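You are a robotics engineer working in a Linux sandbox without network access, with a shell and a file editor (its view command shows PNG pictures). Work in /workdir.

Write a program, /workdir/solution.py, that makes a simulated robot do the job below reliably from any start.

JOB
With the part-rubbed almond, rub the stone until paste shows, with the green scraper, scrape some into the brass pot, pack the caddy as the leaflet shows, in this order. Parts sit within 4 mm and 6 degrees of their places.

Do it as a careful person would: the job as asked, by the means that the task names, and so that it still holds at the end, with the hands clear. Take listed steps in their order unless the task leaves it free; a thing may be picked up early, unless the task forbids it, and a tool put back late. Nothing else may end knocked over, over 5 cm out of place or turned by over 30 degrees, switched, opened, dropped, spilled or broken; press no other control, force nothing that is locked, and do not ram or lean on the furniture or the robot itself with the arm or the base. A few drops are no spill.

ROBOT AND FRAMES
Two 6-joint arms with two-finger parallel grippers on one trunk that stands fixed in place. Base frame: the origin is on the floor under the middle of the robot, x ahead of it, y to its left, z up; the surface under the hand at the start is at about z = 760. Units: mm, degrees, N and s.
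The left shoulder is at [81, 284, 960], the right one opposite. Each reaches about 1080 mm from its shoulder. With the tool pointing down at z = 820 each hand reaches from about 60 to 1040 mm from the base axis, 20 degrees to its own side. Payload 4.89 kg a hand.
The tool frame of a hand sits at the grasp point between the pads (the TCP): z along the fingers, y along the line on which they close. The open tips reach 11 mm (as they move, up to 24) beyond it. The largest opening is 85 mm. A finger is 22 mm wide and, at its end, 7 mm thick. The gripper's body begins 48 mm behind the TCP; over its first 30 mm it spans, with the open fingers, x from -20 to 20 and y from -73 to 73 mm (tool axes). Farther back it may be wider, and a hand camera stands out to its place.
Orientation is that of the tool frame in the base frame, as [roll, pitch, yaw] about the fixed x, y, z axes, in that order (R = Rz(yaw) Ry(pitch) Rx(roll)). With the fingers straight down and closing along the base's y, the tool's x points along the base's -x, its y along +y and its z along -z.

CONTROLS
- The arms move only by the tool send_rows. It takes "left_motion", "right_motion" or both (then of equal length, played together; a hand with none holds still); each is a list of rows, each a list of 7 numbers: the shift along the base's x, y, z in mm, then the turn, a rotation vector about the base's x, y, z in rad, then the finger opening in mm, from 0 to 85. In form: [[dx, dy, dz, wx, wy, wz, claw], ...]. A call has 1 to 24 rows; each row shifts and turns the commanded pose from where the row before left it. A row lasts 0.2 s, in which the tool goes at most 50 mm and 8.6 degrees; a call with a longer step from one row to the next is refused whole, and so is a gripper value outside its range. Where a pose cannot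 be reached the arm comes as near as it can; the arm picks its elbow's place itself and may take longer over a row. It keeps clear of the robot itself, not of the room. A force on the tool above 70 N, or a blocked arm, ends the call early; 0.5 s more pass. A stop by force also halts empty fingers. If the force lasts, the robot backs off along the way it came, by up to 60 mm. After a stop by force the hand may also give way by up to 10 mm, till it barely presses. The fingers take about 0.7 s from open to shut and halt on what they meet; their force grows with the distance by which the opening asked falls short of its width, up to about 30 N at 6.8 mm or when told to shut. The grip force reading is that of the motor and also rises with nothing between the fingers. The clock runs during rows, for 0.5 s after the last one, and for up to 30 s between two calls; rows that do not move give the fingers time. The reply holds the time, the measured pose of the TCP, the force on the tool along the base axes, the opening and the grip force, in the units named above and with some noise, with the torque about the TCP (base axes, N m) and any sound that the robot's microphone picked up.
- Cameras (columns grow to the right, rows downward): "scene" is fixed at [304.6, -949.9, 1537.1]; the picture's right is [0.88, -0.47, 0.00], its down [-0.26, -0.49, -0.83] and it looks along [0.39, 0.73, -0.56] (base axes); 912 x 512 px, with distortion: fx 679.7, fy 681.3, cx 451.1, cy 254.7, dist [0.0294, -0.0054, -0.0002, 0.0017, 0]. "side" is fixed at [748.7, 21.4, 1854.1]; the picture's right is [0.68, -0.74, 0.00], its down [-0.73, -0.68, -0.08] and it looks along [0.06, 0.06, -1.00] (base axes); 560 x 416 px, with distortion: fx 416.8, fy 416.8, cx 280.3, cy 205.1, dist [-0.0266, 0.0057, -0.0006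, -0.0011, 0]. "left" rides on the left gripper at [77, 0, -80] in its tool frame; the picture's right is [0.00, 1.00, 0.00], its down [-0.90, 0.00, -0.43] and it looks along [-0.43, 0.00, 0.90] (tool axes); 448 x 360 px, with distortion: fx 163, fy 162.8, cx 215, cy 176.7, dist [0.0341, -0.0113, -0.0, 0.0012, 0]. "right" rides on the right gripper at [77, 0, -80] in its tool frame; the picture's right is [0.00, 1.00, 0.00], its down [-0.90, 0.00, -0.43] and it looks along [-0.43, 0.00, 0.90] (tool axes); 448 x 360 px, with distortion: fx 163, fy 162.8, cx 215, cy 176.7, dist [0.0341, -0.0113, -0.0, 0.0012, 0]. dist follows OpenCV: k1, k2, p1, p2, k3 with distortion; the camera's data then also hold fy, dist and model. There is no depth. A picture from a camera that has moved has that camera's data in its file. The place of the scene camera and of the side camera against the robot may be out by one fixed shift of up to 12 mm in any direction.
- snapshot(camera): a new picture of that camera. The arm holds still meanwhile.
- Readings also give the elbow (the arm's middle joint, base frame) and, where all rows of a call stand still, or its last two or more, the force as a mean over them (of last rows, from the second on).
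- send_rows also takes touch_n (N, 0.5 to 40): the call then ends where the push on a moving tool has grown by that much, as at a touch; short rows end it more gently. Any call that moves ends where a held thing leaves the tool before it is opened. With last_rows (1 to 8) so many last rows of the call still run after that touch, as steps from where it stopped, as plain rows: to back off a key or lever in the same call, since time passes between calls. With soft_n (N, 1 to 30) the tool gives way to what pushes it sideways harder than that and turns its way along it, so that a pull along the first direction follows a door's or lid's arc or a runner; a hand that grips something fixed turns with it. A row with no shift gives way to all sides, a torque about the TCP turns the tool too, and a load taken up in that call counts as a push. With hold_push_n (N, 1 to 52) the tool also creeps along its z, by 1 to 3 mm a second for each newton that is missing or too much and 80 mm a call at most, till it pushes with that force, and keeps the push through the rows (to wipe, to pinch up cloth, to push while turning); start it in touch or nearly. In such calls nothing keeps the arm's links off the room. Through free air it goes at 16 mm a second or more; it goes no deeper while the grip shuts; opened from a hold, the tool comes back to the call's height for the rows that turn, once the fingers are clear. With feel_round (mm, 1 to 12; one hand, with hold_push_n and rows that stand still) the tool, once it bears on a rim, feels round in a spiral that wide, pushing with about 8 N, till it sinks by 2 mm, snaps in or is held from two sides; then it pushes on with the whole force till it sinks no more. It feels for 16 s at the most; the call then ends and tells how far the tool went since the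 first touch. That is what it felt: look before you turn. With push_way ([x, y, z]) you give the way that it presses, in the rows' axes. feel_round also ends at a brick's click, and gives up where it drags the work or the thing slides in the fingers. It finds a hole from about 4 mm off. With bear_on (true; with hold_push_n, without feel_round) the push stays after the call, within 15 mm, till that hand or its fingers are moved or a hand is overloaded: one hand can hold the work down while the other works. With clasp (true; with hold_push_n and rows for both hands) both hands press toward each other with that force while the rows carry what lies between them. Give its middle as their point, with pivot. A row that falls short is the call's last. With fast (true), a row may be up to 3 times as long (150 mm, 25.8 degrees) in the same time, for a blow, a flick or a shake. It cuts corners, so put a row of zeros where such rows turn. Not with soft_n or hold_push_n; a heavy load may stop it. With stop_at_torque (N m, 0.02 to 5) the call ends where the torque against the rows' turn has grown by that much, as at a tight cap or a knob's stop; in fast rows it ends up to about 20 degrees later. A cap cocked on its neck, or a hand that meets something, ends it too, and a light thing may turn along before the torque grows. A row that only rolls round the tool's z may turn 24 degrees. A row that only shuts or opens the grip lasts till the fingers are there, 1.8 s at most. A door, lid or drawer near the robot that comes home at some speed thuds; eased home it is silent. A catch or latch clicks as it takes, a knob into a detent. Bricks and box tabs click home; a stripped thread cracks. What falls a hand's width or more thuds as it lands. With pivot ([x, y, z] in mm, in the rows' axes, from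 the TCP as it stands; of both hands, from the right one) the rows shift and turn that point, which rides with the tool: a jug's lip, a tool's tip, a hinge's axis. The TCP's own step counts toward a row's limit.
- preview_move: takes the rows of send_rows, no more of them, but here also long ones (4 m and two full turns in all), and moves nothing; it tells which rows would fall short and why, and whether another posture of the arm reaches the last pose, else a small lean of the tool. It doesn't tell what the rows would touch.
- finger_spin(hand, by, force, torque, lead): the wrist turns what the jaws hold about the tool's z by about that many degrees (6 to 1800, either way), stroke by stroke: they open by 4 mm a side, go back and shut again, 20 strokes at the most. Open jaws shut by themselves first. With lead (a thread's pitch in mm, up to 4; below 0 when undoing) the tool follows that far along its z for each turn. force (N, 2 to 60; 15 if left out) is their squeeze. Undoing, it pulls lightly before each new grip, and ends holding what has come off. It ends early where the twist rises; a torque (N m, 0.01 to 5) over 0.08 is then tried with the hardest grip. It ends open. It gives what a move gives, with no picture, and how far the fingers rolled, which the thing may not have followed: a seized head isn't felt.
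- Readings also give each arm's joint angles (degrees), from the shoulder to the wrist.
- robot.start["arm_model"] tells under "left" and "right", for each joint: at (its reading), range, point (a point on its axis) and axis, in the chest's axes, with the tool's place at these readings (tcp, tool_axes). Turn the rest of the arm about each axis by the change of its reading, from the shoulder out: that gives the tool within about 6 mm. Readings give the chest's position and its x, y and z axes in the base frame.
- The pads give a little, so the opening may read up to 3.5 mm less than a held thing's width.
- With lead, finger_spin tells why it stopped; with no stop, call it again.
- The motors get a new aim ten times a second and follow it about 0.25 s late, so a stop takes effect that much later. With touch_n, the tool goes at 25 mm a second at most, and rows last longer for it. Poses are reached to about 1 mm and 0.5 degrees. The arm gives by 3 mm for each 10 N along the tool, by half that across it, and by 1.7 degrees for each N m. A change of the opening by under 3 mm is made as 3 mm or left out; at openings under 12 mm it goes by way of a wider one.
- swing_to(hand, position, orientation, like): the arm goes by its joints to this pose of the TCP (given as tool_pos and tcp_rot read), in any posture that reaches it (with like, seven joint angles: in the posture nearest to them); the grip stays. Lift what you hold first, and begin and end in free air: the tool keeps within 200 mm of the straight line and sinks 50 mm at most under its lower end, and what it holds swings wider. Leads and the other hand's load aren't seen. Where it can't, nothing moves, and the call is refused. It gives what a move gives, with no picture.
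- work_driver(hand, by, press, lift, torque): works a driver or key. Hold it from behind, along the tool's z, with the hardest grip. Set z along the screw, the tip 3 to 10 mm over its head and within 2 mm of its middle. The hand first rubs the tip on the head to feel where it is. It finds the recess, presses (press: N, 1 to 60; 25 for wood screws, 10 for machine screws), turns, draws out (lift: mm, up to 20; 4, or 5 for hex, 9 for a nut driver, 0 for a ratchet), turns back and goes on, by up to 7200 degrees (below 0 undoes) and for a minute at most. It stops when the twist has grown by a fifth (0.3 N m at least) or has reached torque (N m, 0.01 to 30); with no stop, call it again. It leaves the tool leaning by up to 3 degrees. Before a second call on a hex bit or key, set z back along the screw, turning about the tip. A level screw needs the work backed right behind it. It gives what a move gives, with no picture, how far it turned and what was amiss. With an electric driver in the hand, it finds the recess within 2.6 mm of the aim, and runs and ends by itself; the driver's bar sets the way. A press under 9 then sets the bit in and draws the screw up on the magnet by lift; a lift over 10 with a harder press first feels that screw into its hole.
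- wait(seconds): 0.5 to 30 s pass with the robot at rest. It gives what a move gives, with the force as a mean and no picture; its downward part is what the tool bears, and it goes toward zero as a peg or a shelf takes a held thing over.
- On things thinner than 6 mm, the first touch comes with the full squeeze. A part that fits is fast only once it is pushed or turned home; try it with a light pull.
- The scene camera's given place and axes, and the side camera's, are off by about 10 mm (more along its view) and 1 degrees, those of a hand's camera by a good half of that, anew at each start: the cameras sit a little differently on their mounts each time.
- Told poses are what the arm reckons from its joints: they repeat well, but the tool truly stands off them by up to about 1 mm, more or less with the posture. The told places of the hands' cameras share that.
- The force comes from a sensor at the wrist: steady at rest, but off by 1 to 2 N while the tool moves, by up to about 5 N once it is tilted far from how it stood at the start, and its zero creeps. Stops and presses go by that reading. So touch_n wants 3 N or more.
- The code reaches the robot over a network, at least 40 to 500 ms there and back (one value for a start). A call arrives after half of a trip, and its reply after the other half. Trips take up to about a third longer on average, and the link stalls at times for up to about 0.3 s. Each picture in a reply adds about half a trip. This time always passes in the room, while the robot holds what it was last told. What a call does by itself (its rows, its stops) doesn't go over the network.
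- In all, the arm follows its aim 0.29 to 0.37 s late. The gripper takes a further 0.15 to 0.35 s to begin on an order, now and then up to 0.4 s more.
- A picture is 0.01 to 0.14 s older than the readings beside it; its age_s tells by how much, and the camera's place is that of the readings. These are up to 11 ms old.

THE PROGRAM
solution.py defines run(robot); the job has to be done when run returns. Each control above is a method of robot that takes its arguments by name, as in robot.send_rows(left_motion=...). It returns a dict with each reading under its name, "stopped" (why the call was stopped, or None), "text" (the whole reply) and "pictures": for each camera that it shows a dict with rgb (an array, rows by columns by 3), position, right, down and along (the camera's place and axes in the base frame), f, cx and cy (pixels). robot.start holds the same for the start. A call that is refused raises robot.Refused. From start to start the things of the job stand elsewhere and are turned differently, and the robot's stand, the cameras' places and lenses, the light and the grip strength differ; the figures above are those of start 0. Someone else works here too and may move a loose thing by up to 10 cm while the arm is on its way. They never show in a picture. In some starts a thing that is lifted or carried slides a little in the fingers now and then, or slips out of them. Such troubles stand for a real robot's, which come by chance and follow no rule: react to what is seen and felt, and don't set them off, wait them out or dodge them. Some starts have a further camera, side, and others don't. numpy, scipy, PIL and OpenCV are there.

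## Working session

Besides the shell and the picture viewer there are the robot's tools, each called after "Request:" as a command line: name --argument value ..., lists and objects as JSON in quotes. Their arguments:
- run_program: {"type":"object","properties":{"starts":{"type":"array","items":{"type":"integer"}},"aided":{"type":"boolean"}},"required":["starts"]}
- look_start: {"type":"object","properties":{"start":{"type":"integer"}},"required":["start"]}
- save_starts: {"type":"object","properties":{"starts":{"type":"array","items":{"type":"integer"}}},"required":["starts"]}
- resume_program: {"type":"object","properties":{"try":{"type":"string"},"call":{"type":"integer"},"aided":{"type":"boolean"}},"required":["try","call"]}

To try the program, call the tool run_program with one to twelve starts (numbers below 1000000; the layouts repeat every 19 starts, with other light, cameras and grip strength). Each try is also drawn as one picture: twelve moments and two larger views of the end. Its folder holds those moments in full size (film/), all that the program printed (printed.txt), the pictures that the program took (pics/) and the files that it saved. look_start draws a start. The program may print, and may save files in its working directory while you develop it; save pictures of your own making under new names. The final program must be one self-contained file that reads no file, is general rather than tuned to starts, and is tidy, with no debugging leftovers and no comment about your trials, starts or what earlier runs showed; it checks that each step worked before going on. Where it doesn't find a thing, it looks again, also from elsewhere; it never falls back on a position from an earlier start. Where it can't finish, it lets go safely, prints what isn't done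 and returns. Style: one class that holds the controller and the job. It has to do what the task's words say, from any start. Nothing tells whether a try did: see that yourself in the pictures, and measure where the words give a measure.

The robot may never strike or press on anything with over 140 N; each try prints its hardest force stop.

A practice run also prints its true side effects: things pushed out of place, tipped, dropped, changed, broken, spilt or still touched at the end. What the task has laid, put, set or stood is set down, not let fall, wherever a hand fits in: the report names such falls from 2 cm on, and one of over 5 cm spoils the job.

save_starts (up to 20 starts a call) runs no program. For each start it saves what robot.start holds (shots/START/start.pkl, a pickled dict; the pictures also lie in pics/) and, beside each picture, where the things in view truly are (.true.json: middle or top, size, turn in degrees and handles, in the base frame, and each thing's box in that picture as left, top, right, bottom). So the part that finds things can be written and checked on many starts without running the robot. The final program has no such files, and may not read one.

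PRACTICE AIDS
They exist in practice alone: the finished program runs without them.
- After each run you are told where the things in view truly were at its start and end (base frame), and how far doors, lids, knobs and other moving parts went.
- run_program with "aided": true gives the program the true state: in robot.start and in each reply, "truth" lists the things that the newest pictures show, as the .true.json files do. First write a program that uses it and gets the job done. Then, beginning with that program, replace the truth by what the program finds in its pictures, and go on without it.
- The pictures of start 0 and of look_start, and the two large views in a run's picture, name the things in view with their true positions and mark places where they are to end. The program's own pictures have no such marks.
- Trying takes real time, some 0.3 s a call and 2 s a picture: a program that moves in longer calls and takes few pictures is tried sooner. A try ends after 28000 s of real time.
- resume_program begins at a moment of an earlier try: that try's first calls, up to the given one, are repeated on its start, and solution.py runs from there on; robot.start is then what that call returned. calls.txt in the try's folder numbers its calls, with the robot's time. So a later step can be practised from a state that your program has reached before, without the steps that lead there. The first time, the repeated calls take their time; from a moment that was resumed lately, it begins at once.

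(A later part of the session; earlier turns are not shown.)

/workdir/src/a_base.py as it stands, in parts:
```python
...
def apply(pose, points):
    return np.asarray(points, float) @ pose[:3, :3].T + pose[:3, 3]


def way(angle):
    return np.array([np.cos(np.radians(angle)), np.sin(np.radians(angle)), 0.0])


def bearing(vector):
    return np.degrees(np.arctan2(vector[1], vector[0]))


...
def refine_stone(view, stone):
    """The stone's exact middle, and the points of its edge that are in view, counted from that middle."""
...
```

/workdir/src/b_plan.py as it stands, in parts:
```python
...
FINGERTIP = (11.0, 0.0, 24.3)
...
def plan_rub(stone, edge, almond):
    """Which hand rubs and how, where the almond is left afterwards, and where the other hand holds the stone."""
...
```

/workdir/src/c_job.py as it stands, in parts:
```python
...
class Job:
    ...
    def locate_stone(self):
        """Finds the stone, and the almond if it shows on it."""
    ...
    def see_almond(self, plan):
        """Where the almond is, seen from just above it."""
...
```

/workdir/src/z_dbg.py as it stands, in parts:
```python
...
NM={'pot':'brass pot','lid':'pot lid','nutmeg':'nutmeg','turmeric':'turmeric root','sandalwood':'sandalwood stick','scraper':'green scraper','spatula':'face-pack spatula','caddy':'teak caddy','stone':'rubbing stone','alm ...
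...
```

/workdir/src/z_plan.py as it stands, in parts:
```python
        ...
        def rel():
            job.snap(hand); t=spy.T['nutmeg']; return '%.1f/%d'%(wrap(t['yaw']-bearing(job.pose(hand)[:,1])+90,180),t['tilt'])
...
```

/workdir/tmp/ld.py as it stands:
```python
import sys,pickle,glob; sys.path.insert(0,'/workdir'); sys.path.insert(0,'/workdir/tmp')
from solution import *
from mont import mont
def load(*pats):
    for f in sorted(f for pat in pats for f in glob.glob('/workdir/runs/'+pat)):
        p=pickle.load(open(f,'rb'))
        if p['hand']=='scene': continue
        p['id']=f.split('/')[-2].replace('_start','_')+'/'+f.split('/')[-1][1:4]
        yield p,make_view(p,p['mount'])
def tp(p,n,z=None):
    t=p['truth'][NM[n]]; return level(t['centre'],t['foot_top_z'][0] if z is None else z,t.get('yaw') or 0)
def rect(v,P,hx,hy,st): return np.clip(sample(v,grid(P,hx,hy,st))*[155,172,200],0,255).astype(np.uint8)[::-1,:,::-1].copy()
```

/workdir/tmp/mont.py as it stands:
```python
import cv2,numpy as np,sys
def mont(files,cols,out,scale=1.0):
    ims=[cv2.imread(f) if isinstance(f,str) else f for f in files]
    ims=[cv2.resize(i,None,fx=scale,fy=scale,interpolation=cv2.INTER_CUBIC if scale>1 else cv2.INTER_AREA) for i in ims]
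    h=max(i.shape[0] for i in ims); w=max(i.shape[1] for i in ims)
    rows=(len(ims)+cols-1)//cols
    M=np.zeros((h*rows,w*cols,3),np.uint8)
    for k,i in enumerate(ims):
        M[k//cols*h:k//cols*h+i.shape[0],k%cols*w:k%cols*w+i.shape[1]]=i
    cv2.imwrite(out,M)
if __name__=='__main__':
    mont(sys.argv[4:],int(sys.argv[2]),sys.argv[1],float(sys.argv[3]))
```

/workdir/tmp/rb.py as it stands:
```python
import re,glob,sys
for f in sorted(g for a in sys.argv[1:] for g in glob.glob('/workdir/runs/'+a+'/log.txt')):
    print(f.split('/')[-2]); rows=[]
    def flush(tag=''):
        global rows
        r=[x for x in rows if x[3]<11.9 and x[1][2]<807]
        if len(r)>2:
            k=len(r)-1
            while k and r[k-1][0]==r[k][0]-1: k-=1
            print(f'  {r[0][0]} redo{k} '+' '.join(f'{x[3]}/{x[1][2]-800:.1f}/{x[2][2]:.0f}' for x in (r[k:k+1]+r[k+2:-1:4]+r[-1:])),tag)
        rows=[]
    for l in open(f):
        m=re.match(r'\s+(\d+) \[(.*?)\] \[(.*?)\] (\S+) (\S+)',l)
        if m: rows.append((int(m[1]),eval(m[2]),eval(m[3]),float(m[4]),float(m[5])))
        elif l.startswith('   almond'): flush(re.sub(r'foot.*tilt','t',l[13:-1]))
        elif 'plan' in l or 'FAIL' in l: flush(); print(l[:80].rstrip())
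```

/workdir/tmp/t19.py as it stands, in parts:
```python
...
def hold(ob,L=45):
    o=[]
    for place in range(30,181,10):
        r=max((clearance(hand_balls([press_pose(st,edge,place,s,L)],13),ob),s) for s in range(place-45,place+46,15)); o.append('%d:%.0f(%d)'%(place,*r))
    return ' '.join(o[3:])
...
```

Request:
run_program --starts '[102,117,128,4,0,6,10]' --aided true

```text
start 102: the program ran to its end; ended at 926 s after 376 calls; force stops 0; side effects: none; picture: runs/056_start102/film.png
truly, at the start (base frame, mm): part-rubbed almond middle [909.0, -246.0, 779.0], turned 129.0 degrees; rubbing stone middle [916.0, -234.0, 769.0], turned -109.0 degrees; green scraper middle [667.0, 4.0, 767.0], turned -3.0 degrees; brass pot middle [844.0, -373.0, 773.0], turned -104.0 degrees; teak caddy middle [655.0, -200.0, 769.0], turned -127.0 degrees; face-pack spatula middle [645.0, -519.0, 764.0], turned -169.0 degrees; sandalwood stick middle [694.0, 57.0, 768.0], turned 150.0 degrees; turmeric root middle [708.0, 131.0, 767.0], turned 19.0 degrees; nutmeg middle [736.0, 189.0, 769.0], turned -18.0 degrees; pot lid middle [703.0, -422.0, 773.0], turned -95.0 degrees; almond middle [854.0, 142.0, 764.0], turned 24.0 degrees; almond middle [833.0, -4.0, 764.0], turned -56.0 degrees; almond middle [875.0, 57.0, 768.0], turned 99.0 degrees; wide steel bowl middle [890.0, 52.0, 776.0], turned -96.0 degrees; almond middle [894.0, 67.0, 768.0], turned 74.0 degrees; almond middle [888.0, 38.0, 768.0], turned -76.0 degrees
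truly, at the end (base frame, mm): part-rubbed almond middle [851.0, -102.0, 779.0], turned 96.0 degrees; rubbing stone middle [890.0, -113.0, 769.0], turned -119.0 degrees; green scraper middle [667.0, 4.0, 767.0], turned -3.0 degrees; brass pot middle [844.0, -373.0, 773.0], turned -104.0 degrees; teak caddy middle [655.0, -200.0, 769.0], turned -127.0 degrees; face-pack spatula middle [645.0, -519.0, 764.0], turned -169.0 degrees; sandalwood stick middle [694.0, 57.0, 768.0], turned 150.0 degrees; turmeric root middle [708.0, 131.0, 767.0], turned 19.0 degrees; nutmeg middle [736.0, 189.0, 769.0], turned -18.0 degrees; pot lid middle [703.0, -422.0, 773.0], turned -95.0 degrees; right table drawer middle [658.0, -516.0, 645.0], slid to 0.0 (shut 0.0, open 300.0); small steel bowl middle [831.0, -475.0, 775.0], turned -96.0 degrees; teaspoon middle [827.0, -606.0, 767.0], turned -10.0 degrees
truly, parts that move: right table drawer slides from 0 (shut) to 300 (open) mm: 0 at the start, 0 to 0 on the way, 0 at the end
Trying to rub: the almond does not lie as it was left
Trying to rub: the almond does not lie as it was left

start 117: the program ran to its end; ended at 738 s after 306 calls; force stops 0; side effects: none; picture: runs/056_start117/film.png
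truly, at the start (base frame, mm): part-rubbed almond middle [887.0, -77.0, 779.0], turned 121.0 degrees; rubbing stone middle [896.0, -65.0, 769.0], turned -117.0 degrees; green scraper middle [672.0, 77.0, 767.0], turned 172.0 degrees; brass pot middle [805.0, -251.0, 773.0], turned -83.0 degrees; teak caddy middle [659.0, -120.0, 769.0], turned -106.0 degrees; face-pack spatula middle [574.0, -424.0, 764.0], turned -93.0 degrees; sandalwood stick middle [688.0, 165.0, 768.0], turned 15.0 degrees; turmeric root middle [704.0, 234.0, 767.0], turned -3.0 degrees; nutmeg middle [685.0, 288.0, 769.0], turned 12.0 degrees; pot lid middle [695.0, -333.0, 773.0], turned -84.0 degrees; almond middle [798.0, 101.0, 764.0], turned -55.0 degrees; almond middle [838.0, 163.0, 768.0], turned 100.0 degrees; almond middle [816.0, 247.0, 764.0], turned 25.0 degrees; wide steel bowl middle [853.0, 158.0, 776.0], turned -95.0 degrees; almond middle [852.0, 144.0, 768.0], turned -75.0 degrees; almond middle [857.0, 173.0, 768.0], turned 75.0 degrees
truly, at the end (base frame, mm): part-rubbed almond middle [803.0, -56.0, 770.0], turned 115.0 degrees; rubbing stone middle [863.0, -41.0, 769.0], turned -128.0 degrees; green scraper middle [672.0, 77.0, 767.0], turned 172.0 degrees; brass pot middle [805.0, -251.0, 773.0], turned -83.0 degrees; teak caddy middle [659.0, -120.0, 769.0], turned -106.0 degrees; face-pack spatula middle [574.0, -424.0, 764.0], turned -93.0 degrees; sandalwood stick middle [688.0, 165.0, 768.0], turned 15.0 degrees; turmeric root middle [704.0, 234.0, 767.0], turned -3.0 degrees; nutmeg middle [685.0, 288.0, 769.0], turned 12.0 degrees; pot lid middle [695.0, -333.0, 773.0], turned -84.0 degrees; sponge middle [792.0, -745.0, 776.0]; lid middle [845.0, -589.0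, 800.0], turned -95.0 degrees; right table drawer middle [636.0, -416.0, 645.0], slid to 0.0 (shut 0.0, open 300.0); little glass jar middle [845.0, -589.0, 781.0], turned -95.0 degrees; teaspoon middle [807.0, -501.0, 767.0], turned -9.0 degrees
truly, parts that move: right table drawer slides from 0 (shut) to 300 (open) mm: 0 at the start, 0 to 0 on the way, 0 at the end
Trying to rub: the almond does not lie as it was left
Trying to rub: the almond does not lie as it was left

start 128: the program ran to its end; ended at 874 s after 300 calls; force stops 0; side effects: none; picture: runs/056_start128/film.png
truly, at the start (base frame, mm): part-rubbed almond middle [924.0, -33.0, 779.0], turned 116.0 degrees; rubbing stone middle [934.0, -22.0, 769.0], turned -122.0 degrees; green scraper middle [645.0, 119.0, 767.0], turned 168.0 degrees; brass pot middle [808.0, -229.0, 773.0], turned -96.0 degrees; teak caddy middle [675.0, -73.0, 769.0], turned -89.0 degrees; face-pack spatula middle [703.0, -404.0, 764.0], turned 4.0 degrees; sandalwood stick middle [652.0, 184.0, 768.0], turned 178.0 degrees; turmeric root middle [688.0, 270.0, 767.0], turned 11.0 degrees; nutmeg middle [720.0, 310.0, 769.0], turned 12.0 degrees; pot lid middle [703.0, -315.0, 773.0], turned -95.0 degrees; almond middle [811.0, 292.0, 764.0], turned 32.0 degrees; small steel bowl middle [872.0, -322.0, 775.0], turned -88.0 degrees; almond middle [843.0, 210.0, 768.0], turned 107.0 degrees; almond middle [861.0, 223.0, 768.0], turned 82.0 degrees; wide steel bowl middle [858.0, 207.0, 776.0], turned -88.0 degrees; hand mirror middle [845.0, 532.0, 766.0], turned -80.0 degrees
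truly, at the end (base frame, mm): part-rubbed almond middle [854.0, -66.0, 779.0], turned 89.0 degrees; rubbing stone middle [878.0, -52.0, 769.0], turned -128.0 degrees; green scraper middle [645.0, 119.0, 767.0], turned 168.0 degrees; brass pot middle [808.0, -229.0, 773.0], turned -96.0 degrees; teak caddy middle [675.0, -73.0, 769.0], turned -89.0 degrees; face-pack spatula middle [703.0, -404.0, 764.0], turned 4.0 degrees; sandalwood stick middle [652.0, 184.0, 768.0], turned 178.0 degrees; turmeric root middle [688.0, 270.0, 767.0], turned 11.0 degrees; nutmeg middle [720.0, 310.0, 769.0], turned 12.0 degrees; pot lid middle [703.0, -315.0, 773.0], turned -95.0 degrees
truly, parts that move: right table drawer slides from 0 (shut) to 300 (open) mm: 0 at the start, 0 to 0 on the way, 0 at the end
Trying to rub: the almond does not lie as it was left

start 4: the program ran to its end; ended at 402 s after 208 calls; force stops 0; side effects: none; picture: runs/056_start4/film.png
truly, at the start (base frame, mm): part-rubbed almond middle [884.0, -7.0, 779.0], turned 166.0 degrees; rubbing stone middle [882.0, 8.0, 769.0], turned -72.0 degrees; green scraper middle [600.0, 193.0, 767.0], turned -10.0 degrees; brass pot middle [818.0, -152.0, 773.0], turned -70.0 degrees; teak caddy middle [613.0, -37.0, 769.0], turned -70.0 degrees; face-pack spatula middle [710.0, -356.0, 764.0], turned 107.0 degrees; sandalwood stick middle [592.0, 259.0, 768.0], turned 7.0 degrees; turmeric root middle [630.0, 319.0, 767.0], turned 33.0 degrees; nutmeg middle [639.0, 373.0, 769.0], turned 23.0 degrees; pot lid middle [661.0, -251.0, 773.0], turned -91.0 degrees; almond middle [745.0, 349.0, 764.0], turned 34.0 degrees; almond middle [780.0, 269.0, 768.0], turned 109.0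 degrees; almond middle [749.0, 202.0, 764.0], turned -46.0 degrees; wide steel bowl middle [795.0, 266.0, 776.0], turned -86.0 degrees; almond middle [797.0, 282.0, 768.0], turned 84.0 degrees; almond middle [796.0, 252.0, 768.0], turned -66.0 degrees
truly, at the end (base frame, mm): part-rubbed almond middle [884.0, -7.0, 779.0], turned 166.0 degrees; rubbing stone middle [882.0, 8.0, 769.0], turned -72.0 degrees; green scraper middle [600.0, 193.0, 767.0], turned -10.0 degrees; brass pot middle [818.0, -152.0, 773.0], turned -70.0 degrees; teak caddy middle [613.0, -37.0, 769.0], turned -70.0 degrees; face-pack spatula middle [710.0, -356.0, 764.0], turned 107.0 degrees; sandalwood stick middle [592.0, 259.0, 768.0], turned 7.0 degrees; turmeric root middle [630.0, 319.0, 767.0], turned 33.0 degrees; nutmeg middle [639.0, 374.0, 769.0], turned 20.0 degrees; pot lid middle [661.0, -251.0, 773.0], turned -91.0 degrees; hand mirror middle [768.0, 590.0, 766.0], turned -78.0 degrees; almond middle [745.0, 349.0, 764.0], turned 34.0 degrees
nut 4 -3.8/0 -3.9/0 19.5 -3.9/0 -4.8/0
nut 9 -8.1/0 -8.1/0 19.5 -8.1/0 -10.6/0
nut 14 -14.1/0 -14.1/0 18.8 -14.1/0 -14.1/0
nut 19 -18.6/0 -16.1/0 19.1 -16.1/0 -15.6/0
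nut 25 -25.0/0 -9.5/1 19.1 -9.5/1 -11.9/0
nut -4 5.9/0 6.4/0 19.5 6.3/0 7.9/0
nut -9 11.0/0 10.5/0 19.1 10.5/0 13.0/0
nut -14 16.0/0 15.5/0 18.8 15.5/0 15.5/0
nut -19 20.4/0 14.4/0 18.8 14.4/0 14.4/0
nut -25 26.5/0 25.4/0 20.1 25.4/0 14.4/0

start 0: the program ran to its end; ended at 187 s after 100 calls; force stops 0; side effects: none; picture: runs/056_start0/film.png
truly, at the start (base frame, mm): part-rubbed almond middle [961.0, 70.0, 779.0], turned 171.0 degrees; rubbing stone middle [958.0, 85.0, 769.0], turned -67.0 degrees; green scraper middle [708.0, 241.0, 767.0], turned 0.0 degrees; brass pot middle [893.0, -111.0, 773.0], turned -72.0 degrees; teak caddy middle [707.0, 11.0, 769.0], turned -106.0 degrees; face-pack spatula middle [695.0, -299.0, 764.0], turned 83.0 degrees; sandalwood stick middle [670.0, 304.0, 768.0], turned 15.0 degrees; turmeric root middle [709.0, 370.0, 767.0], turned 26.0 degrees; nutmeg middle [697.0, 415.0, 769.0], turned -7.0 degrees; pot lid middle [798.0, -243.0, 773.0], turned -61.0 degrees; small steel bowl middle [905.0, -219.0, 775.0], turned -87.0 degrees; almond middle [832.0, 394.0, 764.0], turned 33.0 degrees; almond middle [833.0, 247.0, 764.0], turned -47.0 degrees; left table drawer middle [711.0, 343.0, 645.0], slid to 0.0 (shut 0.0, open 300.0)
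truly, at the end (base frame, mm): part-rubbed almond middle [961.0, 70.0, 779.0], turned 171.0 degrees; rubbing stone middle [958.0, 85.0, 769.0], turned -67.0 degrees; green scraper middle [615.0, 229.0, 767.0], turned 16.0 degrees; brass pot middle [893.0, -111.0, 773.0], turned -72.0 degrees; teak caddy middle [707.0, 11.0, 769.0], turned -106.0 degrees; face-pack spatula middle [695.0, -299.0, 764.0], turned 83.0 degrees; sandalwood stick middle [670.0, 304.0, 768.0], turned 15.0 degrees; turmeric root middle [709.0, 370.0, 767.0], turned 26.0 degrees; nutmeg middle [697.0, 415.0, 769.0], turned -7.0 degrees; pot lid middle [798.0, -243.0, 773.0], turned -61.0 degrees; left table drawer middle [711.0, 343.0, 645.0], slid to 0.0 (shut 0.0, open 300.0); almond middle [833.0, 247.0, 764.0], turned -47.0 degrees; almond middle [865.0, 313.0, 768.0], turned 108.0 degrees; almond middle [832.0, 394.0, 764.0], turned 33.0 degrees; almond middle [881.0, 296.0, 768.0], turned -67.0 degrees; wide steel bowl middle [881.0, 310.0, 776.0], turned -87.0 degrees
truly, parts that move: left table drawer slides from 0 (shut) to 300 (open) mm: 0 at the start, 0 to 0 on the way, 0 at the end; right table drawer slides from 0 (shut) to 300 (open) mm: 0 at the start, 0 to 0 on the way, 0 at the end
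reach True
dropped 37 [706.0, 241.0, 767.0] 5.0 0
after 55 [706.0, 241.0, 767.0] 6.0 0
reach False
dropped 81 [615.0, 229.0, 767.0] 16.0 0
after 100 [615.0, 229.0, 767.0] 16.0 0

start 6: the program ran to its end; ended at 196 s after 85 calls; force stops 0; side effects: none; picture: runs/056_start6/film.png
truly, at the start (base frame, mm): part-rubbed almond middle [886.0, -241.0, 779.0], turned 152.0 degrees; rubbing stone middle [887.0, -227.0, 769.0], turned -86.0 degrees; green scraper middle [631.0, -20.0, 767.0], turned -6.0 degrees; brass pot middle [791.0, -370.0, 773.0], turned -94.0 degrees; teak caddy middle [604.0, -221.0, 769.0], turned -60.0 degrees; face-pack spatula middle [614.0, -547.0, 764.0], turned 13.0 degrees; sandalwood stick middle [644.0, 42.0, 768.0], turned -158.0 degrees; turmeric root middle [692.0, 118.0, 767.0], turned -23.0 degrees; nutmeg middle [660.0, 177.0, 769.0], turned -11.0 degrees; pot lid middle [628.0, -462.0, 773.0], turned -88.0 degrees; almond middle [790.0, 132.0, 764.0], turned 26.0 degrees; small steel bowl middle [795.0, -486.0, 775.0], turned -94.0 degrees; almond middle [814.0, 48.0, 768.0], turned 101.0 degrees; almond middle [775.0, -14.0, 764.0], turned -54.0 degrees; wide steel bowl middle [829.0, 43.0, 776.0], turned -94.0 degrees; almond middle [833.0, 59.0, 768.0], turned 76.0 degrees
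truly, at the end (base frame, mm): part-rubbed almond middle [886.0, -241.0, 779.0], turned 152.0 degrees; rubbing stone middle [887.0, -227.0, 769.0], turned -86.0 degrees; green scraper middle [630.0, -24.0, 767.0], turned 4.0 degrees; brass pot middle [791.0, -370.0, 773.0], turned -94.0 degrees; teak caddy middle [604.0, -221.0, 769.0], turned -60.0 degrees; face-pack spatula middle [614.0, -547.0, 764.0], turned 13.0 degrees; sandalwood stick middle [644.0, 42.0, 768.0], turned -158.0 degrees; turmeric root middle [692.0, 118.0, 767.0], turned -23.0 degrees; nutmeg middle [660.0, 177.0, 769.0], turned -11.0 degrees; pot lid middle [628.0, -462.0, 773.0], turned -88.0 degrees; almond middle [775.0, -14.0, 764.0], turned -54.0 degrees; left table drawer middle [664.0, 94.0, 645.0], slid to 0.0 (shut 0.0, open 300.0); almond middle [814.0, 48.0, 768.0], turned 101.0 degrees; almond middle [829.0, 29.0, 768.0], turned -74.0 degrees; wide steel bowl middle [829.0, 43.0, 776.0], turned -94.0 degrees; almond middle [790.0, 132.0, 764.0], turned 26.0 degrees
truly, parts that move: right table drawer slides from 0 (shut) to 300 (open) mm: 0 at the start, 0 to 0 on the way, 0 at the end; left table drawer slides from 0 (shut) to 300 (open) mm: 0 at the start, 0 to 0 on the way, 0 at the end
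reach True
dropped 36 [631.0, -21.0, 767.0] 2.0 0
after 53 [630.0, -21.0, 767.0] 2.0 0
reach True
dropped 68 [631.0, -24.0, 767.0] 4.0 0
after 85 [630.0, -24.0, 767.0] 4.0 0

start 10: the program crashed; ended at 126 s after 70 calls; force stops 0; side effects: none; picture: runs/056_start10/film.png
truly, at the start (base frame, mm): part-rubbed almond middle [846.0, -130.0, 779.0], turned 137.0 degrees; rubbing stone middle [851.0, -116.0, 769.0], turned -101.0 degrees; green scraper middle [667.0, 83.0, 767.0], turned -9.0 degrees; brass pot middle [816.0, -266.0, 773.0], turned -95.0 degrees; teak caddy middle [616.0, -126.0, 769.0], turned -111.0 degrees; face-pack spatula middle [676.0, -447.0, 764.0], turned 173.0 degrees; sandalwood stick middle [605.0, 152.0, 768.0], turned 31.0 degrees; turmeric root middle [657.0, 216.0, 767.0], turned -3.0 degrees; nutmeg middle [669.0, 285.0, 769.0], turned 5.0 degrees; pot lid middle [664.0, -343.0, 773.0], turned -95.0 degrees; almond middle [768.0, 248.0, 764.0], turned 30.0 degrees; almond middle [763.0, 100.0, 764.0], turned -50.0 degrees; small steel bowl middle [816.0, -368.0, 775.0], turned -90.0 degrees; almond middle [798.0, 165.0, 768.0], turned 105.0 degrees; wide steel bowl middle [813.0, 162.0, 776.0], turned -90.0 degrees; almond middle [814.0, 147.0, 768.0], turned -70.0 degrees
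truly, at the end (base frame, mm): part-rubbed almond middle [846.0, -130.0, 779.0], turned 137.0 degrees; rubbing stone middle [851.0, -116.0, 769.0], turned -101.0 degrees; green scraper middle [585.0, 67.0, 767.0], turned -5.0 degrees; brass pot middle [816.0, -266.0, 773.0], turned -95.0 degrees; teak caddy middle [616.0, -126.0, 769.0], turned -111.0 degrees; face-pack spatula middle [676.0, -447.0, 764.0], turned 173.0 degrees; sandalwood stick middle [605.0, 152.0, 768.0], turned 31.0 degrees; turmeric root middle [657.0, 216.0, 767.0], turned -3.0 degrees; nutmeg middle [669.0, 285.0, 769.0], turned 5.0 degrees; pot lid middle [664.0, -343.0, 773.0], turned -95.0 degrees; almond middle [763.0, 100.0, 764.0], turned -50.0 degrees; almond middle [798.0, 165.0, 768.0], turned 105.0 degrees; almond middle [814.0, 147.0, 768.0], turned -70.0 degrees; wide steel bowl middle [813.0, 162.0, 776.0], turned -90.0 degrees; almond middle [816.0, 177.0, 768.0], turned 80.0 degrees; almond middle [768.0, 248.0, 764.0], turned 30.0 degrees
reach True
dropped 38 [669.0, 86.0, 767.0] -8.0 0
after 61 [586.0, 67.0, 767.0] -6.0 0
reach False
Traceback (most recent call last):
  File "solution.py", line 1456, in run
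    if callable(mode): job.attempt("survey",job.survey); return mode(job,spy)
                                                                ~~~~^^^^^^^^^
  File "solution.py", line 1491, in side
    job.travel(hand,goal@g); job.let_go(hand); job.clear_hands(); job.locate('scraper',plan_scraper_grip)
    ~~~~~~~~~~^^^^^^^^^^^^^
  File "solution.py", line 820, in travel
    self.cross(hand, goal, opening)
    ~~~~~~~~~~^^^^^^^^^^^^^^^^^^^^^
  File "solution.py", line 827, in cross
    self.move(hand, over.pop(0), pace=15)
    ~~~~~~~~~^^^^^^^^^^^^^^^^^^^^^^^^^^^^
  File "solution.py", line 774, in move
    stopped = self.send(hand, path_steps(hand, [self.pose(hand), *goals], pace))
  File "solution.py", line 760, in send
    raise RuntimeError(f"the {self.forget_load(hand)} slipped out of the fingers")
RuntimeError: the scraper slipped out of the fingers
```

```bash
cd /workdir && python3 tmp/rb.py 056_start102 056_start117 056_start128 | cut -c1-190
```

```text
056_start102
  plan right 0 132 14 [ 913.6 -232.2]
  40 redo0 8.4/4.4/1 8.8/2.9/2 10.0/1.7/4 10.0/1.7/2  [ 1.3 -0.1] yaw 1.5 t 0 [ 913.8 -244. ] left 80
  56 redo1 8.4/4.6/0 9.6/2.3/3 10.8/1.3/4 10.8/1.0/4 10.8/0.8/5  [0.8 0.5] yaw -0.2 t 0 [ 914.9 -245.3] left 76
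  79 redo3 7.9/3.9/0 9.2/2.8/3 10.0/1.9/4 10.3/1.6/5 9.6/2.4/4 9.6/2.4/5  [ 1.2 -0.6] yaw -1.3 t 0 [ 909.4 -240.3] left 68
  110 redo0 7.9/4.1/1 8.8/3.2/3 7.9/0.2/0 7.9/-0.2/0 
  FAIL 121 the almond does not lie as it was left
  plan left 24 280 -36 [ 885.4 -119.6]
  plan left 24 280 -36 [ 885.4 -119.6]
  plan left 24 280 -36 [ 885.4 -119.6]
  plan left 24 280 -36 [ 885.4 -119.6]
  plan left 24 280 -36 [ 885.4 -119.6]
  188 redo0 8.4/6.9/1 8.4/4.3/0 8.4/4.3/0 
  FAIL 197 the almond does not lie as it was left
  plan right 0 95 6 [ 887.5 -109.9]
  216 redo0 7.6/4.4/0 8.4/3.1/3 10.0/1.6/4 10.3/1.4/5  [0.7 0.4] yaw -6.6 t 0 [879.5 -99.6] left 55
  231 redo1 8.8/4.3/0 9.2/2.7/2 10.8/1.3/4 11.5/-0.2/2 10.0/0.2/0  [0.5 0.4] yaw -5.7 t 0 [881.4 -99.5] left 51
  253 redo0 7.6/4.5/1 8.4/3.2/3 10.0/1.9/4 10.0/1.8/4  [ 0.4 -0.5] yaw -5.1 t 0 [879.5 -99.5] left 45
  268 redo6 7.9/4.6/0 8.8/2.9/3 10.0/2.1/3 10.3/1.6/5 10.3/1.6/5  [0.7 0.3] yaw -4.6 t 0 [879.4 -99.6] left 41
  299 redo0 7.9/4.5/1 8.4/3.3/2 10.0/1.8/4 10.3/1.4/4 10.3/1.4/5 10.8/1.1/4  [-0.1  0.1] yaw -5.8 t 0 [879.1 -99.9] left 33
  324 redo0 8.4/4.5/1 8.8/3.1/2 10.0/1.6/3 10.8/1.0/5 10.8/1.0/4 10.8/0.9/5  [0.2 0.3] yaw -7.9 t 0 [ 879.4 -100.1] left 19
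  351 redo3 8.4/4.7/0 8.4/3.2/2 10.3/1.5/3 10.8/1.1/4  [ 0.4 -0.5] yaw -5.0 t 0 [ 850.6 -102.4] left 5
056_start117
  plan right 0 125 14 [865.3 -59.1]
  plan right 0 125 14 [865.3 -59.1]
  46 redo1 8.4/3.8/0 9.1/2.8/3 10.1/2.1/3 10.1/2.0/6  [1.1 0.7] yaw 1.2 t 0 [866.3 -72.5] left 80
  63 redo0 8.4/5.2/-0 8.7/3.5/2 10.1/2.2/3 10.1/2.2/3 10.1/2.3/6  [0.5 0.3] yaw -0.9 t 0 [867.5 -75.2] left 76
  82 redo0 8.4/4.5/0 8.7/3.4/3 10.1/2.0/3 9.7/2.5/4  [1.1 0.8] yaw -0.7 t 0 [866.3 -73.4] left 68
  97 redo0 8.4/4.3/0 9.7/2.9/3 10.4/2.1/4 10.4/2.0/4 10.1/2.2/4  [1.2 0.5] yaw -3.9 t 0 [867.1 -73.6] left 64
  115 redo1 8.7/4.8/0 9.1/2.8/3 10.4/1.7/5 10.4/1.8/5  [0.5 0.1] yaw -5.1 t 0 [865.4 -72.3] left 56
  132 redo1 8.7/3.9/0 9.7/2.8/3 10.4/1.7/3 10.8/1.6/5 10.8/1.6/6  [1.5 0.8] yaw -5.3 t 0 [866.6 -73.6] left 52
  153 redo3 8.7/5.0/0 9.1/3.3/1 9.7/2.8/4 9.7/2.8/5  [1.  0.9] yaw -5.0 t 0 [865.3 -72.2] left 44
  175 redo0 8.4/4.9/0 8.7/3.4/2 9.7/2.9/1 9.7/2.8/5 8.4/1.3/-1 
  FAIL 191 the almond does not lie as it was left
  plan left 0 343 12 [856.6 -60.6]
  plan left 0 343 12 [856.6 -60.6]
  220 redo3 8.7/3.9/1 9.1/2.6/4 10.4/1.7/4 10.1/1.7/4  [0.3 1.6] yaw -4.7 t 0 [825.6 -57.5] left 40
  243 redo1 8.4/5.0/0 8.4/4.2/6 9.1/2.7/3 9.7/2.3/4 9.7/2.1/5  [1.3 1. ] yaw -5.1 t 0 [826.5 -57.3] left 36
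  263 redo0 8.0/4.8/1 8.4/3.6/3 8.7/3.2/4 8.7/2.9/6  [1.2 1.3] yaw -10.7 t 0 [822.3 -56.8] left 29
  280 redo1 8.4/4.4/0 8.4/3.6/2 8.4/1.3/1 8.4/0.8/1 
  FAIL 294 the almond does not lie as it was left
056_start128
  plan right 0 119 14 [867.7 -31.9]
  plan right 0 119 14 [867.7 -31.9]
  49 redo1 8.4/5.3/-0 8.8/3.3/2 10.0/2.4/5 9.6/2.6/3  [ 1.5 -0.2] yaw -0.9 t 0 [865.5 -43.4] left 80
  65 redo5 8.4/5.4/-0 9.2/3.4/2 10.0/2.3/4 9.2/2.7/2 8.4/1.7/-0 
  FAIL 91 the almond does not lie as it was left
  plan right 0 89 10 [876.7 -47.8]
  110 redo1 8.4/5.4/0 8.8/3.5/3 10.0/2.3/4 10.0/2.4/5  [ 0.9 -0.1] yaw -2.5 t 0 [883.  -64.9] left 76
  129 redo1 8.4/4.3/0 9.2/3.2/2 10.0/2.4/4 10.0/2.2/5 10.0/2.2/4  [0.  0.3] yaw -5.3 t 0 [883.3 -64. ] left 72
  151 redo8 8.4/5.2/0 8.8/3.5/1 10.0/2.3/5 10.0/2.3/5 10.3/2.1/4 10.0/2.4/4 10.3/2.4/5  [-0.3  0.7] yaw -6.6 t 0 [882.7 -65.7] left 64
  194 redo1 7.9/4.8/0 8.4/3.9/2 9.6/2.9/5 9.2/2.9/5 9.6/2.7/5 9.6/2.6/4  [0.1 0.2] yaw -6.4 t 0 [883.2 -67.1] left 50
  222 redo0 7.9/4.7/0 8.4/3.9/2 9.6/3.0/3 9.6/2.9/5 9.6/2.8/4 9.6/2.8/4  [0.4 0.9] yaw -6.6 t 0 [883.9 -65.3] left 36
  248 redo0 8.4/5.6/0 8.4/3.8/1 9.6/2.8/4 10.0/2.5/5 10.0/2.5/4 10.0/2.4/3  [-0.5  0.3] yaw -8.0 t 0 [883.2 -65.4] left 22
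  274 redo3 8.4/5.3/0 8.8/3.6/2 9.2/3.0/3 9.6/2.4/4 10.0/2.2/3  [0.4 0.6] yaw -9.8 t 0 [854.6 -66.3] left 8
```

```bash
cd /workdir && grep -B14 -A3 "FAIL 121" runs/056_start102/log.txt | cut -c1-130; grep -B14 -A3 "FAIL 191" runs/056_start117/log.txt| cut -c1-130;  grep -B14 -A3 "FAIL 91" runs/056_start128/log.txt| cut -c1-130; cat > tmp/al.py <<'E'
from ld import *
import sys
for p,v in load('056_start102/v1[02]*see_almond.pkl','056_start117/v1[79]*see_almond.pkl','056_start117/v2[79]*see_almond.pkl','056_start128/v0[69]*see_almond.pkl'):
    t=p['truth'][NM['almond']]; s=p['truth'][NM['stone']]; print(p['id'],t['centre'],t['yaw'],t['tilt'],'stone',s['centre'],s['yaw'])
E
python3 tmp/al.py
```

```text
     105 [913.2, -244.4, 812.9] [-0.1, 0.2, -0.5] 16.8 0.1 
   almond off [ 1.2 -0.6] yaw -1.3 foot -0.2 tilt 0 [ 909.4 -240.3] left 68
     108 [909.2, -240.2, 814.8] [0.1, 0.0, 0.6] 16.8 0.0 
     109 [909.7, -240.0, 803.6] [-0.1, 0.2, 0.7] 16.8 0.2 
     110 [909.4, -239.9, 804.1] [-0.1, 0.3, 0.6] 7.9 0.1 
     111 [909.6, -240.4, 803.5] [-0.8, 0.9, 3.1] 8.4 1.4 
     112 [910.1, -239.9, 803.2] [-0.4, -0.4, 3.3] 8.8 1.4 
     113 [913.1, -239.4, 802.9] [0.5, 1.7, 3.1] 8.8 1.4 
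     114 [913.9, -241.8, 802.4] [0.8, 1.9, 5.1] 9.2 2.6 
     115 [912.9, -244.4, 801.2] [0.3, 0.5, 0.4] 7.9 0.1 
     116 [913.6, -243.5, 800.2] [0.0, 0.6, 0.2] 7.9 0.0 
     117 [914.1, -242.9, 799.8] [-0.1, 0.4, 0.4] 7.9 0.0 
     118 [914.3, -243.7, 800.3] [-0.2, 0.6, 0.2] 16.8 0.0 
     119 [914.4, -243.4, 812.3] [-0.5, 0.0, 0.0] 16.8 0.0 
  FAIL 121 the almond does not lie as it was left
[126 t304] rub []
  found 128 stone off [ 3.  -1.8] yaw -114.0 foot -12.2 tilt 0 almond off [0.8 0.1] yaw -0.9 foot -0.2 tilt 0
[130 t311] make_room []
     177 [865.4, -72.1, 803.4] [0.2, 0.6, 2.3] 8.7 1.3 
     178 [865.2, -72.0, 803.0] [0.2, 0.0, 2.9] 9.1 2.1 
     179 [865.3, -72.2, 802.8] [-2.2, 0.0, 4.0] 9.7 2.3 
     180 [865.9, -70.2, 802.7] [2.4, 1.6, 4.6] 9.7 2.4 
  !! 181 [] stopped in row 3 (right hand): the held thing left the tool; the commanded pose is now the measured one
     181 [853.7, -78.5, 802.9] [0.9, 0.5, 1.4] 9.7 2.2 touch
     182 [865.2, -70.1, 802.7] [1.3, 2.3, 4.8] 9.7 2.4 
     183 [865.0, -70.9, 802.7] [1.1, 2.1, 4.6] 9.1 2.4 
     184 [865.1, -70.4, 802.7] [1.3, 1.7, 4.0] 9.7 2.5 
     185 [865.1, -70.7, 802.8] [1.6, 1.8, 5.4] 9.7 3.7 
     186 [864.6, -72.1, 801.1] [-0.1, -0.1, 0.0] 8.4 0.2 
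     187 [864.2, -70.9, 801.3] [-0.2, 0.0, -0.6] 8.4 0.1 
     188 [864.4, -70.2, 800.8] [0.1, -0.2, -0.4] 16.3 0.0 
     189 [865.2, -70.6, 812.8] [0.0, -0.3, -0.7] 16.3 0.1 
  FAIL 191 the almond does not lie as it was left
[196 t484] rub []
  found 198 stone off [ 1.4 -3.3] yaw -129.0 foot -12.2 tilt 0 almond off [0.4 0.6] yaw -3.9 foot -0.2 tilt 0
[200 t492] slide_stone []
     77 [865.8, -43.4, 803.4] [-0.4, -0.9, 2.5] 9.2 2.3 
     78 [865.9, -43.4, 803.1] [-0.8, -0.4, 3.5] 9.2 2.5 
     79 [866.0, -41.8, 802.9] [1.1, 0.9, 3.2] 9.6 2.4 
     80 [865.4, -42.8, 802.6] [2.0, 0.3, 2.0] 9.6 2.9 
     81 [865.5, -41.8, 802.3] [2.2, 1.2, 4.1] 10.0 4.2 
     82 [865.9, -42.5, 802.8] [1.9, 2.0, 5.2] 9.6 3.2 
  !! 83 [] stopped in row 16 (right hand): the held thing left the tool; the commanded pose is now the measured one
     83 [851.6, -50.1, 802.9] [1.3, 0.3, 1.4] 9.2 2.0 touch
     84 [866.5, -41.8, 803.0] [1.7, 2.2, 4.1] 9.2 2.5 
     85 [865.3, -42.5, 802.7] [0.8, 0.0, 1.9] 9.2 2.2 
     86 [865.2, -43.0, 801.4] [0.2, -0.1, -0.2] 8.4 0.1 
     87 [865.9, -42.0, 801.7] [0.1, 0.0, -0.1] 8.4 0.3 
     88 [865.7, -41.9, 802.0] [0.1, 0.1, -0.1] 16.3 0.0 
     89 [865.4, -42.0, 813.3] [-0.2, -0.2, -0.5] 16.3 0.0 
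  FAIL 91 the almond does not lie as it was left
[96 t242] rub []
  found 98 stone off [ 2.3 -3.2] yaw -127.0 foot -12.2 tilt 0 almond off [ 0.4 -0.8] yaw -0.1 foot -0.2 tilt 0
  plan right 0 89 10 [876.7 -47.8]
056_102/107 [909.0, -239.0, 779.0] 132.0 0 stone [931.0, -251.0, 769.0] -113.0
056_102/121 [898.0, -227.0, 779.0] 101.0 0 stone [932.0, -252.0, 769.0] -114.0
056_117/172 [864.0, -72.0, 779.0] 127.0 0 stone [870.0, -81.0, 769.0] -128.0
056_117/191 [844.0, -59.0, 779.0] 160.0 0 stone [871.0, -86.0, 769.0] -129.0
056_117/275 [821.0, -58.0, 779.0] 165.0 0 stone [860.0, -45.0, 769.0] -130.0
056_117/294 [802.0, -56.0, 771.0] 114.0 119 stone [862.0, -42.0, 769.0] -128.0
056_128/062 [865.0, -42.0, 779.0] 119.0 0 stone [871.0, -38.0, 769.0] -125.0
056_128/091 [878.0, -63.0, 779.0] 89.0 0 stone [878.0, -50.0, 769.0] -127.0
```

```bash
cd /workdir && cat > tmp/al.py <<'E'
import pickle,glob,sys,numpy as np
for d in sorted(g for a in sys.argv[1:] for g in glob.glob('/workdir/runs/'+a)):
    out=[];last=None
    for f in sorted(glob.glob(d+'/v*see_almond.pkl')):
        p=pickle.load(open(f,'rb')); T=p['truth']; s=T['rubbing stone']; a=T['part-rubbed almond']; pl=T.get('fluted steel plate')
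        key=tuple(p['places']['stone'][:2,3])
        if key!=last: last=key; s0=s; p0=pl; out.append(f"| {p['hand'][0]} h{a['yaw']:.0f}:"); continue
        ds=np.subtract(s['centre'],s0['centre']); dp=np.subtract(pl['centre'],p0['centre']) if pl and p0 else [np.nan]*2
        out.append(f"({ds[0]:.0f},{ds[1]:.0f},{s['yaw']-s0['yaw']:.0f}°,t{s['tilt']} p{dp[0]:.0f},{dp[1]:.0f})")
    print(d.split('/')[-1],' '.join(out)[:420])
E
python3 tmp/al.py '055*' '056_start1??'
```

```text
055_start102 | r h129: (0,0,0°,t0 p1,-1) (0,0,0°,t0 p1,-1) (1,0,-1°,t0 p1,-1) (2,-3,-2°,t0 p2,-3) (3,-6,-4°,t0 p4,-6) (15,-16,-4°,t0 p11,-13) (18,-15,-5°,t0 p9,-14) | r h155: | r h155: | r h155: | r h154: | r h154: | r h154:
055_start111 | r h135: (1,0,0°,t0 p0,0) (1,0,1°,t0 p0,0) (1,0,1°,t0 p0,0) (1,0,1°,t0 p0,0)
055_start112 | r h149: (1,0,0°,t0 p1,0) (1,0,0°,t0 p1,0) (1,0,1°,t0 p1,0) (1,0,1°,t0 p1,0)
055_start113 | r h144: (1,0,0°,t0 p0,0) (1,1,0°,t0 p0,0) (1,1,0°,t0 p0,0) (1,1,0°,t0 p0,0)
055_start114 | l h171: (0,0,0°,t0 p0,0) (0,-1,0°,t0 p0,-1) (1,0,0°,t0 p0,0) (0,-1,0°,t0 p0,-1)
055_start115 | l h157: (1,0,0°,t0 p1,-1) (1,0,-1°,t0 p1,-1) (1,-1,-1°,t0 p1,-2) (2,-1,-3°,t0 p3,-3) (3,-3,-6°,t0 p3,-5) (4,-3,-7°,t0 p4,-6) (5,-4,-8°,t0 p4,-6)
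055_start116 | r h-175: (0,0,0°,t0 p0,0) (0,0,0°,t0 p0,0) (0,0,0°,t0 p0,1) (0,0,0°,t0 p0,0)
055_start117 | r h121: (-1,-2,-2°,t0 p0,-3) (-1,-5,-4°,t0 p0,-6) (-2,-6,-5°,t0 p0,-7) (-2,-7,-6°,t0 p0,-8) (-2,-9,-8°,t0 p0,-10) (-2,-10,-8°,t0 p-1,-11) (-3,-11,-9°,t0 p-1,-13) (3,-21,-9°,t0 p0,-17) (5,-24,-9°,t0 p-3,-16) | r h-172: (0,0,0°,t0 p0,0) (0,0,0°,t0 p0,0) (0,0,0°,t0 p0,0)
055_start118 | r h167: (0,0,-1°,t0 p0,0) (1,0,-1°,t0 p1,0) (1,0,0°,t0 p0,0) (1,0,0°,t0 p1,0)
055_start128 | r h115: (1,-2,-2°,t0 p1,-3) (1,-4,-3°,t0 p1,-5) (2,-7,-4°,t0 p2,-7) (8,-15,-3°,t0 p8,-14) (11,-18,-3°,t0 p7,-14) (10,-19,-3°,t0 p6,-14) (11,-19,-4°,t0 p5,-15) (11,-19,-4°,t0 p4,-16) (11,-19,-5°,t0 p3,-16) (11,-18,-5°,t0 p3,-16) | r h122: (1,-1,0°,t0 p0,-1) (1,-1,0°,t0 p1,-1) (1,-1,0°,t0 p0,-1) (1,-1,-1°,t0 p0,-1)
056_start102 | r h129: (0,-1,-1°,t0 p1,-1) (2,-4,-3°,t0 p3,-5) (14,-17,-4°,t0 p9,-14) (15,-18,-5°,t0 p8,-16) | l h100: (2,10,-2°,t0 p1,8) | r h91: (0,0,0°,t0 p1,0) (0,0,0°,t0 p1,0) (0,0,0°,t0 p1,0) (0,0,0°,t0 p1,-1) (0,-1,0°,t0 p1,-1) (0,-1,-1°,t0 p0,-1) (0,-1,-1°,t0 p0,-1)
056_start117 | r h121: (0,-2,-1°,t0 p0,-2) (0,-4,-4°,t0 p0,-5) (0,-6,-5°,t0 p0,-7) (-1,-8,-7°,t0 p0,-9) (-1,-9,-8°,t0 p0,-11) (-2,-11,-10°,t0 p-1,-14) (2,-19,-11°,t0 p-1,-16) (3,-24,-12°,t0 p-5,-15) | l h161: (1,4,-1°,t0 p1,4) (2,10,-2°,t0 p2,10) (2,18,-1°,t0 p4,13) (4,21,1°,t0 p6,9)
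056_start128 | r h116: (1,-4,-2°,t0 p1,-3) (8,-16,-4°,t0 p7,-14) | r h89: (0,0,0°,t0 p0,0) (0,0,0°,t0 p1,-1) (0,0,0°,t0 p1,-1) (0,-1,0°,t0 p0,-2) (-1,-1,-1°,t0 p0,-2) (-1,-1,-1°,t0 p0,-2) (-1,-1,-1°,t0 p0,-2)
```

```bash
cd /workdir && cat > tmp/hold.py <<'E'
from ld import *
import os
for d in sorted(glob.glob('/workdir/runs/055*')+glob.glob('/workdir/runs/056_start1??')):
    last=None
    for f in sorted(glob.glob(d+'/v*see_almond.pkl')):
        p=pickle.load(open(f,'rb')); key=tuple(p['places']['stone'][:2,3])
        if key==last: continue
        last=key
        g=[x for x in sorted(glob.glob(d+'/v*locate_stone.pkl')) if x<f][-1]
        q,v=next(load(g.split('runs/')[1]))
        stone,edge=refine_stone(v,p['places']['stone']); plan=plan_rub(stone,edge,p['places']['almond'])
        if not plan.hand: continue
        tip=apply(plan.hold,FINGERTIP); rel=tip-stone[:3,3]; pl=np.array(p['truth']['fluted steel plate']['centre'])
        print(d.split('/')[-1],plan.hand,'head %.0f lean %d'%(plan.heading,plan.lean),'place %.0f r %.0f side %.0f'%(bearing(rel),np.hypot(*rel[:2]),bearing(-plan.hold[:3,2])),'lever %.0f'%((plan.patch-tip)@way(plan.heading)),'r from plate %.0f'%np.hypot(*(tip-pl)[:2]),'patch-plate',(plan.patch-pl)[:2],'worth %.0f'%plan.worth)
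E
python3 tmp/hold.py
```

```text
055_start102 right head 131 lean 0 place 130 r 48 side 130 lever -57 r from plate 48 patch-plate [ -5.  -16.9] worth 14
055_start102 right head 341 lean 0 place 80 r 45 side 90 lever -36 r from plate 52 patch-plate [-58.9  14. ] worth -8
055_start102 right head 340 lean 0 place 80 r 45 side 90 lever -35 r from plate 52 patch-plate [-59.7  14.6] worth -10
055_start102 right head 340 lean 0 place 80 r 46 side 90 lever -34 r from plate 54 patch-plate [-59.2  15.4] worth -9
055_start102 right head 339 lean 0 place 80 r 47 side 90 lever -33 r from plate 55 patch-plate [-58.6  16.2] worth -9
055_start102 right head 339 lean 0 place 80 r 47 side 90 lever -33 r from plate 55 patch-plate [-59.1  16.5] worth -9
055_start102 right head 340 lean 0 place 80 r 47 side 90 lever -34 r from plate 55 patch-plate [-58.7  15.6] worth -7
055_start111 right head 319 lean 0 place 90 r 46 side 90 lever 39 r from plate 43 patch-plate [-14.  -17.4] worth 14
055_start112 right head 332 lean 0 place 110 r 48 side 90 lever 44 r from plate 44 patch-plate [  1.6 -15.7] worth 15
055_start113 right head 326 lean 0 place 100 r 46 side 90 lever 40 r from plate 42 patch-plate [ -1.4 -15.1] worth 15
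055_start114 left head 352 lean 0 place -140 r 48 side -130 lever 41 r from plate 53 patch-plate [ 9.1 -8.6] worth 10
055_start115 left head 339 lean 3 place -150 r 48 side -140 lever 37 r from plate 60 patch-plate [-11.   -4.9] worth 3
055_start116 right head 8 lean 0 place 150 r 47 side 120 lever 46 r from plate 44 patch-plate [ 10.4 -11.6] worth 15
055_start117 right head 125 lean 0 place 130 r 48 side 120 lever -57 r from plate 55 patch-plate [-13.9 -14.9] worth 14
055_start117 right head 16 lean 0 place 160 r 48 side 130 lever 48 r from plate 49 patch-plate [  6.6 -14.6] worth 15
055_start118 right head 350 lean 0 place 120 r 47 side 120 lever 39 r from plate 42 patch-plate [  6.3 -14.6] worth 14
055_start128 right head 119 lean 0 place 120 r 48 side 120 lever -56 r from plate 48 patch-plate [ -8.  -13.8] worth 14
055_start128 right head 128 lean 0 place 130 r 48 side 130 lever -58 r from plate 42 patch-plate [  3.3 -17.9] worth 12
056_start102 right head 132 lean 0 place 130 r 48 side 130 lever -57 r from plate 48 patch-plate [ -4.9 -16.2] worth 14
056_start102 left head 280 lean 24 place -70 r 45 side -90 lever -71 r from plate 50 patch-plate [-10.2  20.3] worth -36
056_start102 right head 95 lean 0 place 100 r 48 side 100 lever -37 r from plate 44 patch-plate [-5.6  7.2] worth 5
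056_start117 right head 125 lean 0 place 130 r 48 side 120 lever -57 r from plate 59 patch-plate [-17.  -13.8] worth 14
056_start117 left head 343 lean 0 place -70 r 48 side -90 lever -60 r from plate 57 patch-plate [-38.4  -9.4] worth 12
056_start128 right head 119 lean 0 place 120 r 48 side 120 lever -56 r from plate 49 patch-plate [ -8.3 -13.3] worth 14
056_start128 right head 89 lean 0 place 90 r 48 side 90 lever -64 r from plate 43 patch-plate [  2.3 -21.5] worth 10
```

```bash
cd /workdir && cat > tmp/st.py <<'E'
from ld import *
E=[];last=None
for p,v in load('055*/v*see_almond.pkl','056*/v*see_almond.pkl','054*/v*see_almond.pkl'):
    S=p['places']['stone']; key=tuple(S[:2,3]); t=np.array(p['truth']['rubbing stone']['centre'][:2])
    if key!=last: last=key; t0=t
    s,e=refine_stone(v,S)
    if s is None: print(p['id'],'none'); continue
    err=s[:2,3]-S[:2,3]-(t-t0); E.append(np.linalg.norm(err))
    if E[-1]>3: print(p['id'],s[:2,3]-S[:2,3],t-t0,len(e))
print(len(E),np.percentile(E,[50,90,99,100]))
E
python3 tmp/st.py | tail -20
```

```text
056_117/079 [ 3.1 -8. ] [ 0. -4.] 67
056_117/094 [ 2.8 -9.7] [ 0. -6.] 66
056_117/112 [  1.7 -11.3] [-1. -8.] 70
056_117/129 [  1.5 -12.1] [-1. -9.] 68
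056_117/150 [  1.  -14.7] [ -2. -11.] 70
056_117/172 [  4.3 -22.2] [  2. -19.] 70
056_117/213 [-1.3  3.8] [0. 0.] 53
056_117/260 [ 0.4 12.8] [ 2. 10.] 60
056_128/041 [ 1.7 -3.4] [0. 0.] 65
056_128/062 [ 2.8 -7.4] [ 1. -4.] 68
056_128/091 [  9.6 -18.9] [  8. -16.] 69
056_128/104 [ 2.2 -4.9] [0. 0.] 59
056_128/124 [ 1.9 -3.3] [0. 0.] 59
056_128/147 [ 2.5 -4.1] [0. 0.] 59
056_128/190 [ 2.3 -6. ] [0. 0.] 58
056_128/217 [ 2.  -5.2] [ 0. -1.] 60
056_128/244 [ 1.2 -4.2] [-1. -1.] 59
056_128/269 [ 0.9 -7. ] [-1. -1.] 60
056_128/295 [ 0.9 -6.2] [-1. -1.] 65
193 [2.6 5.  6.4 6.6]
```

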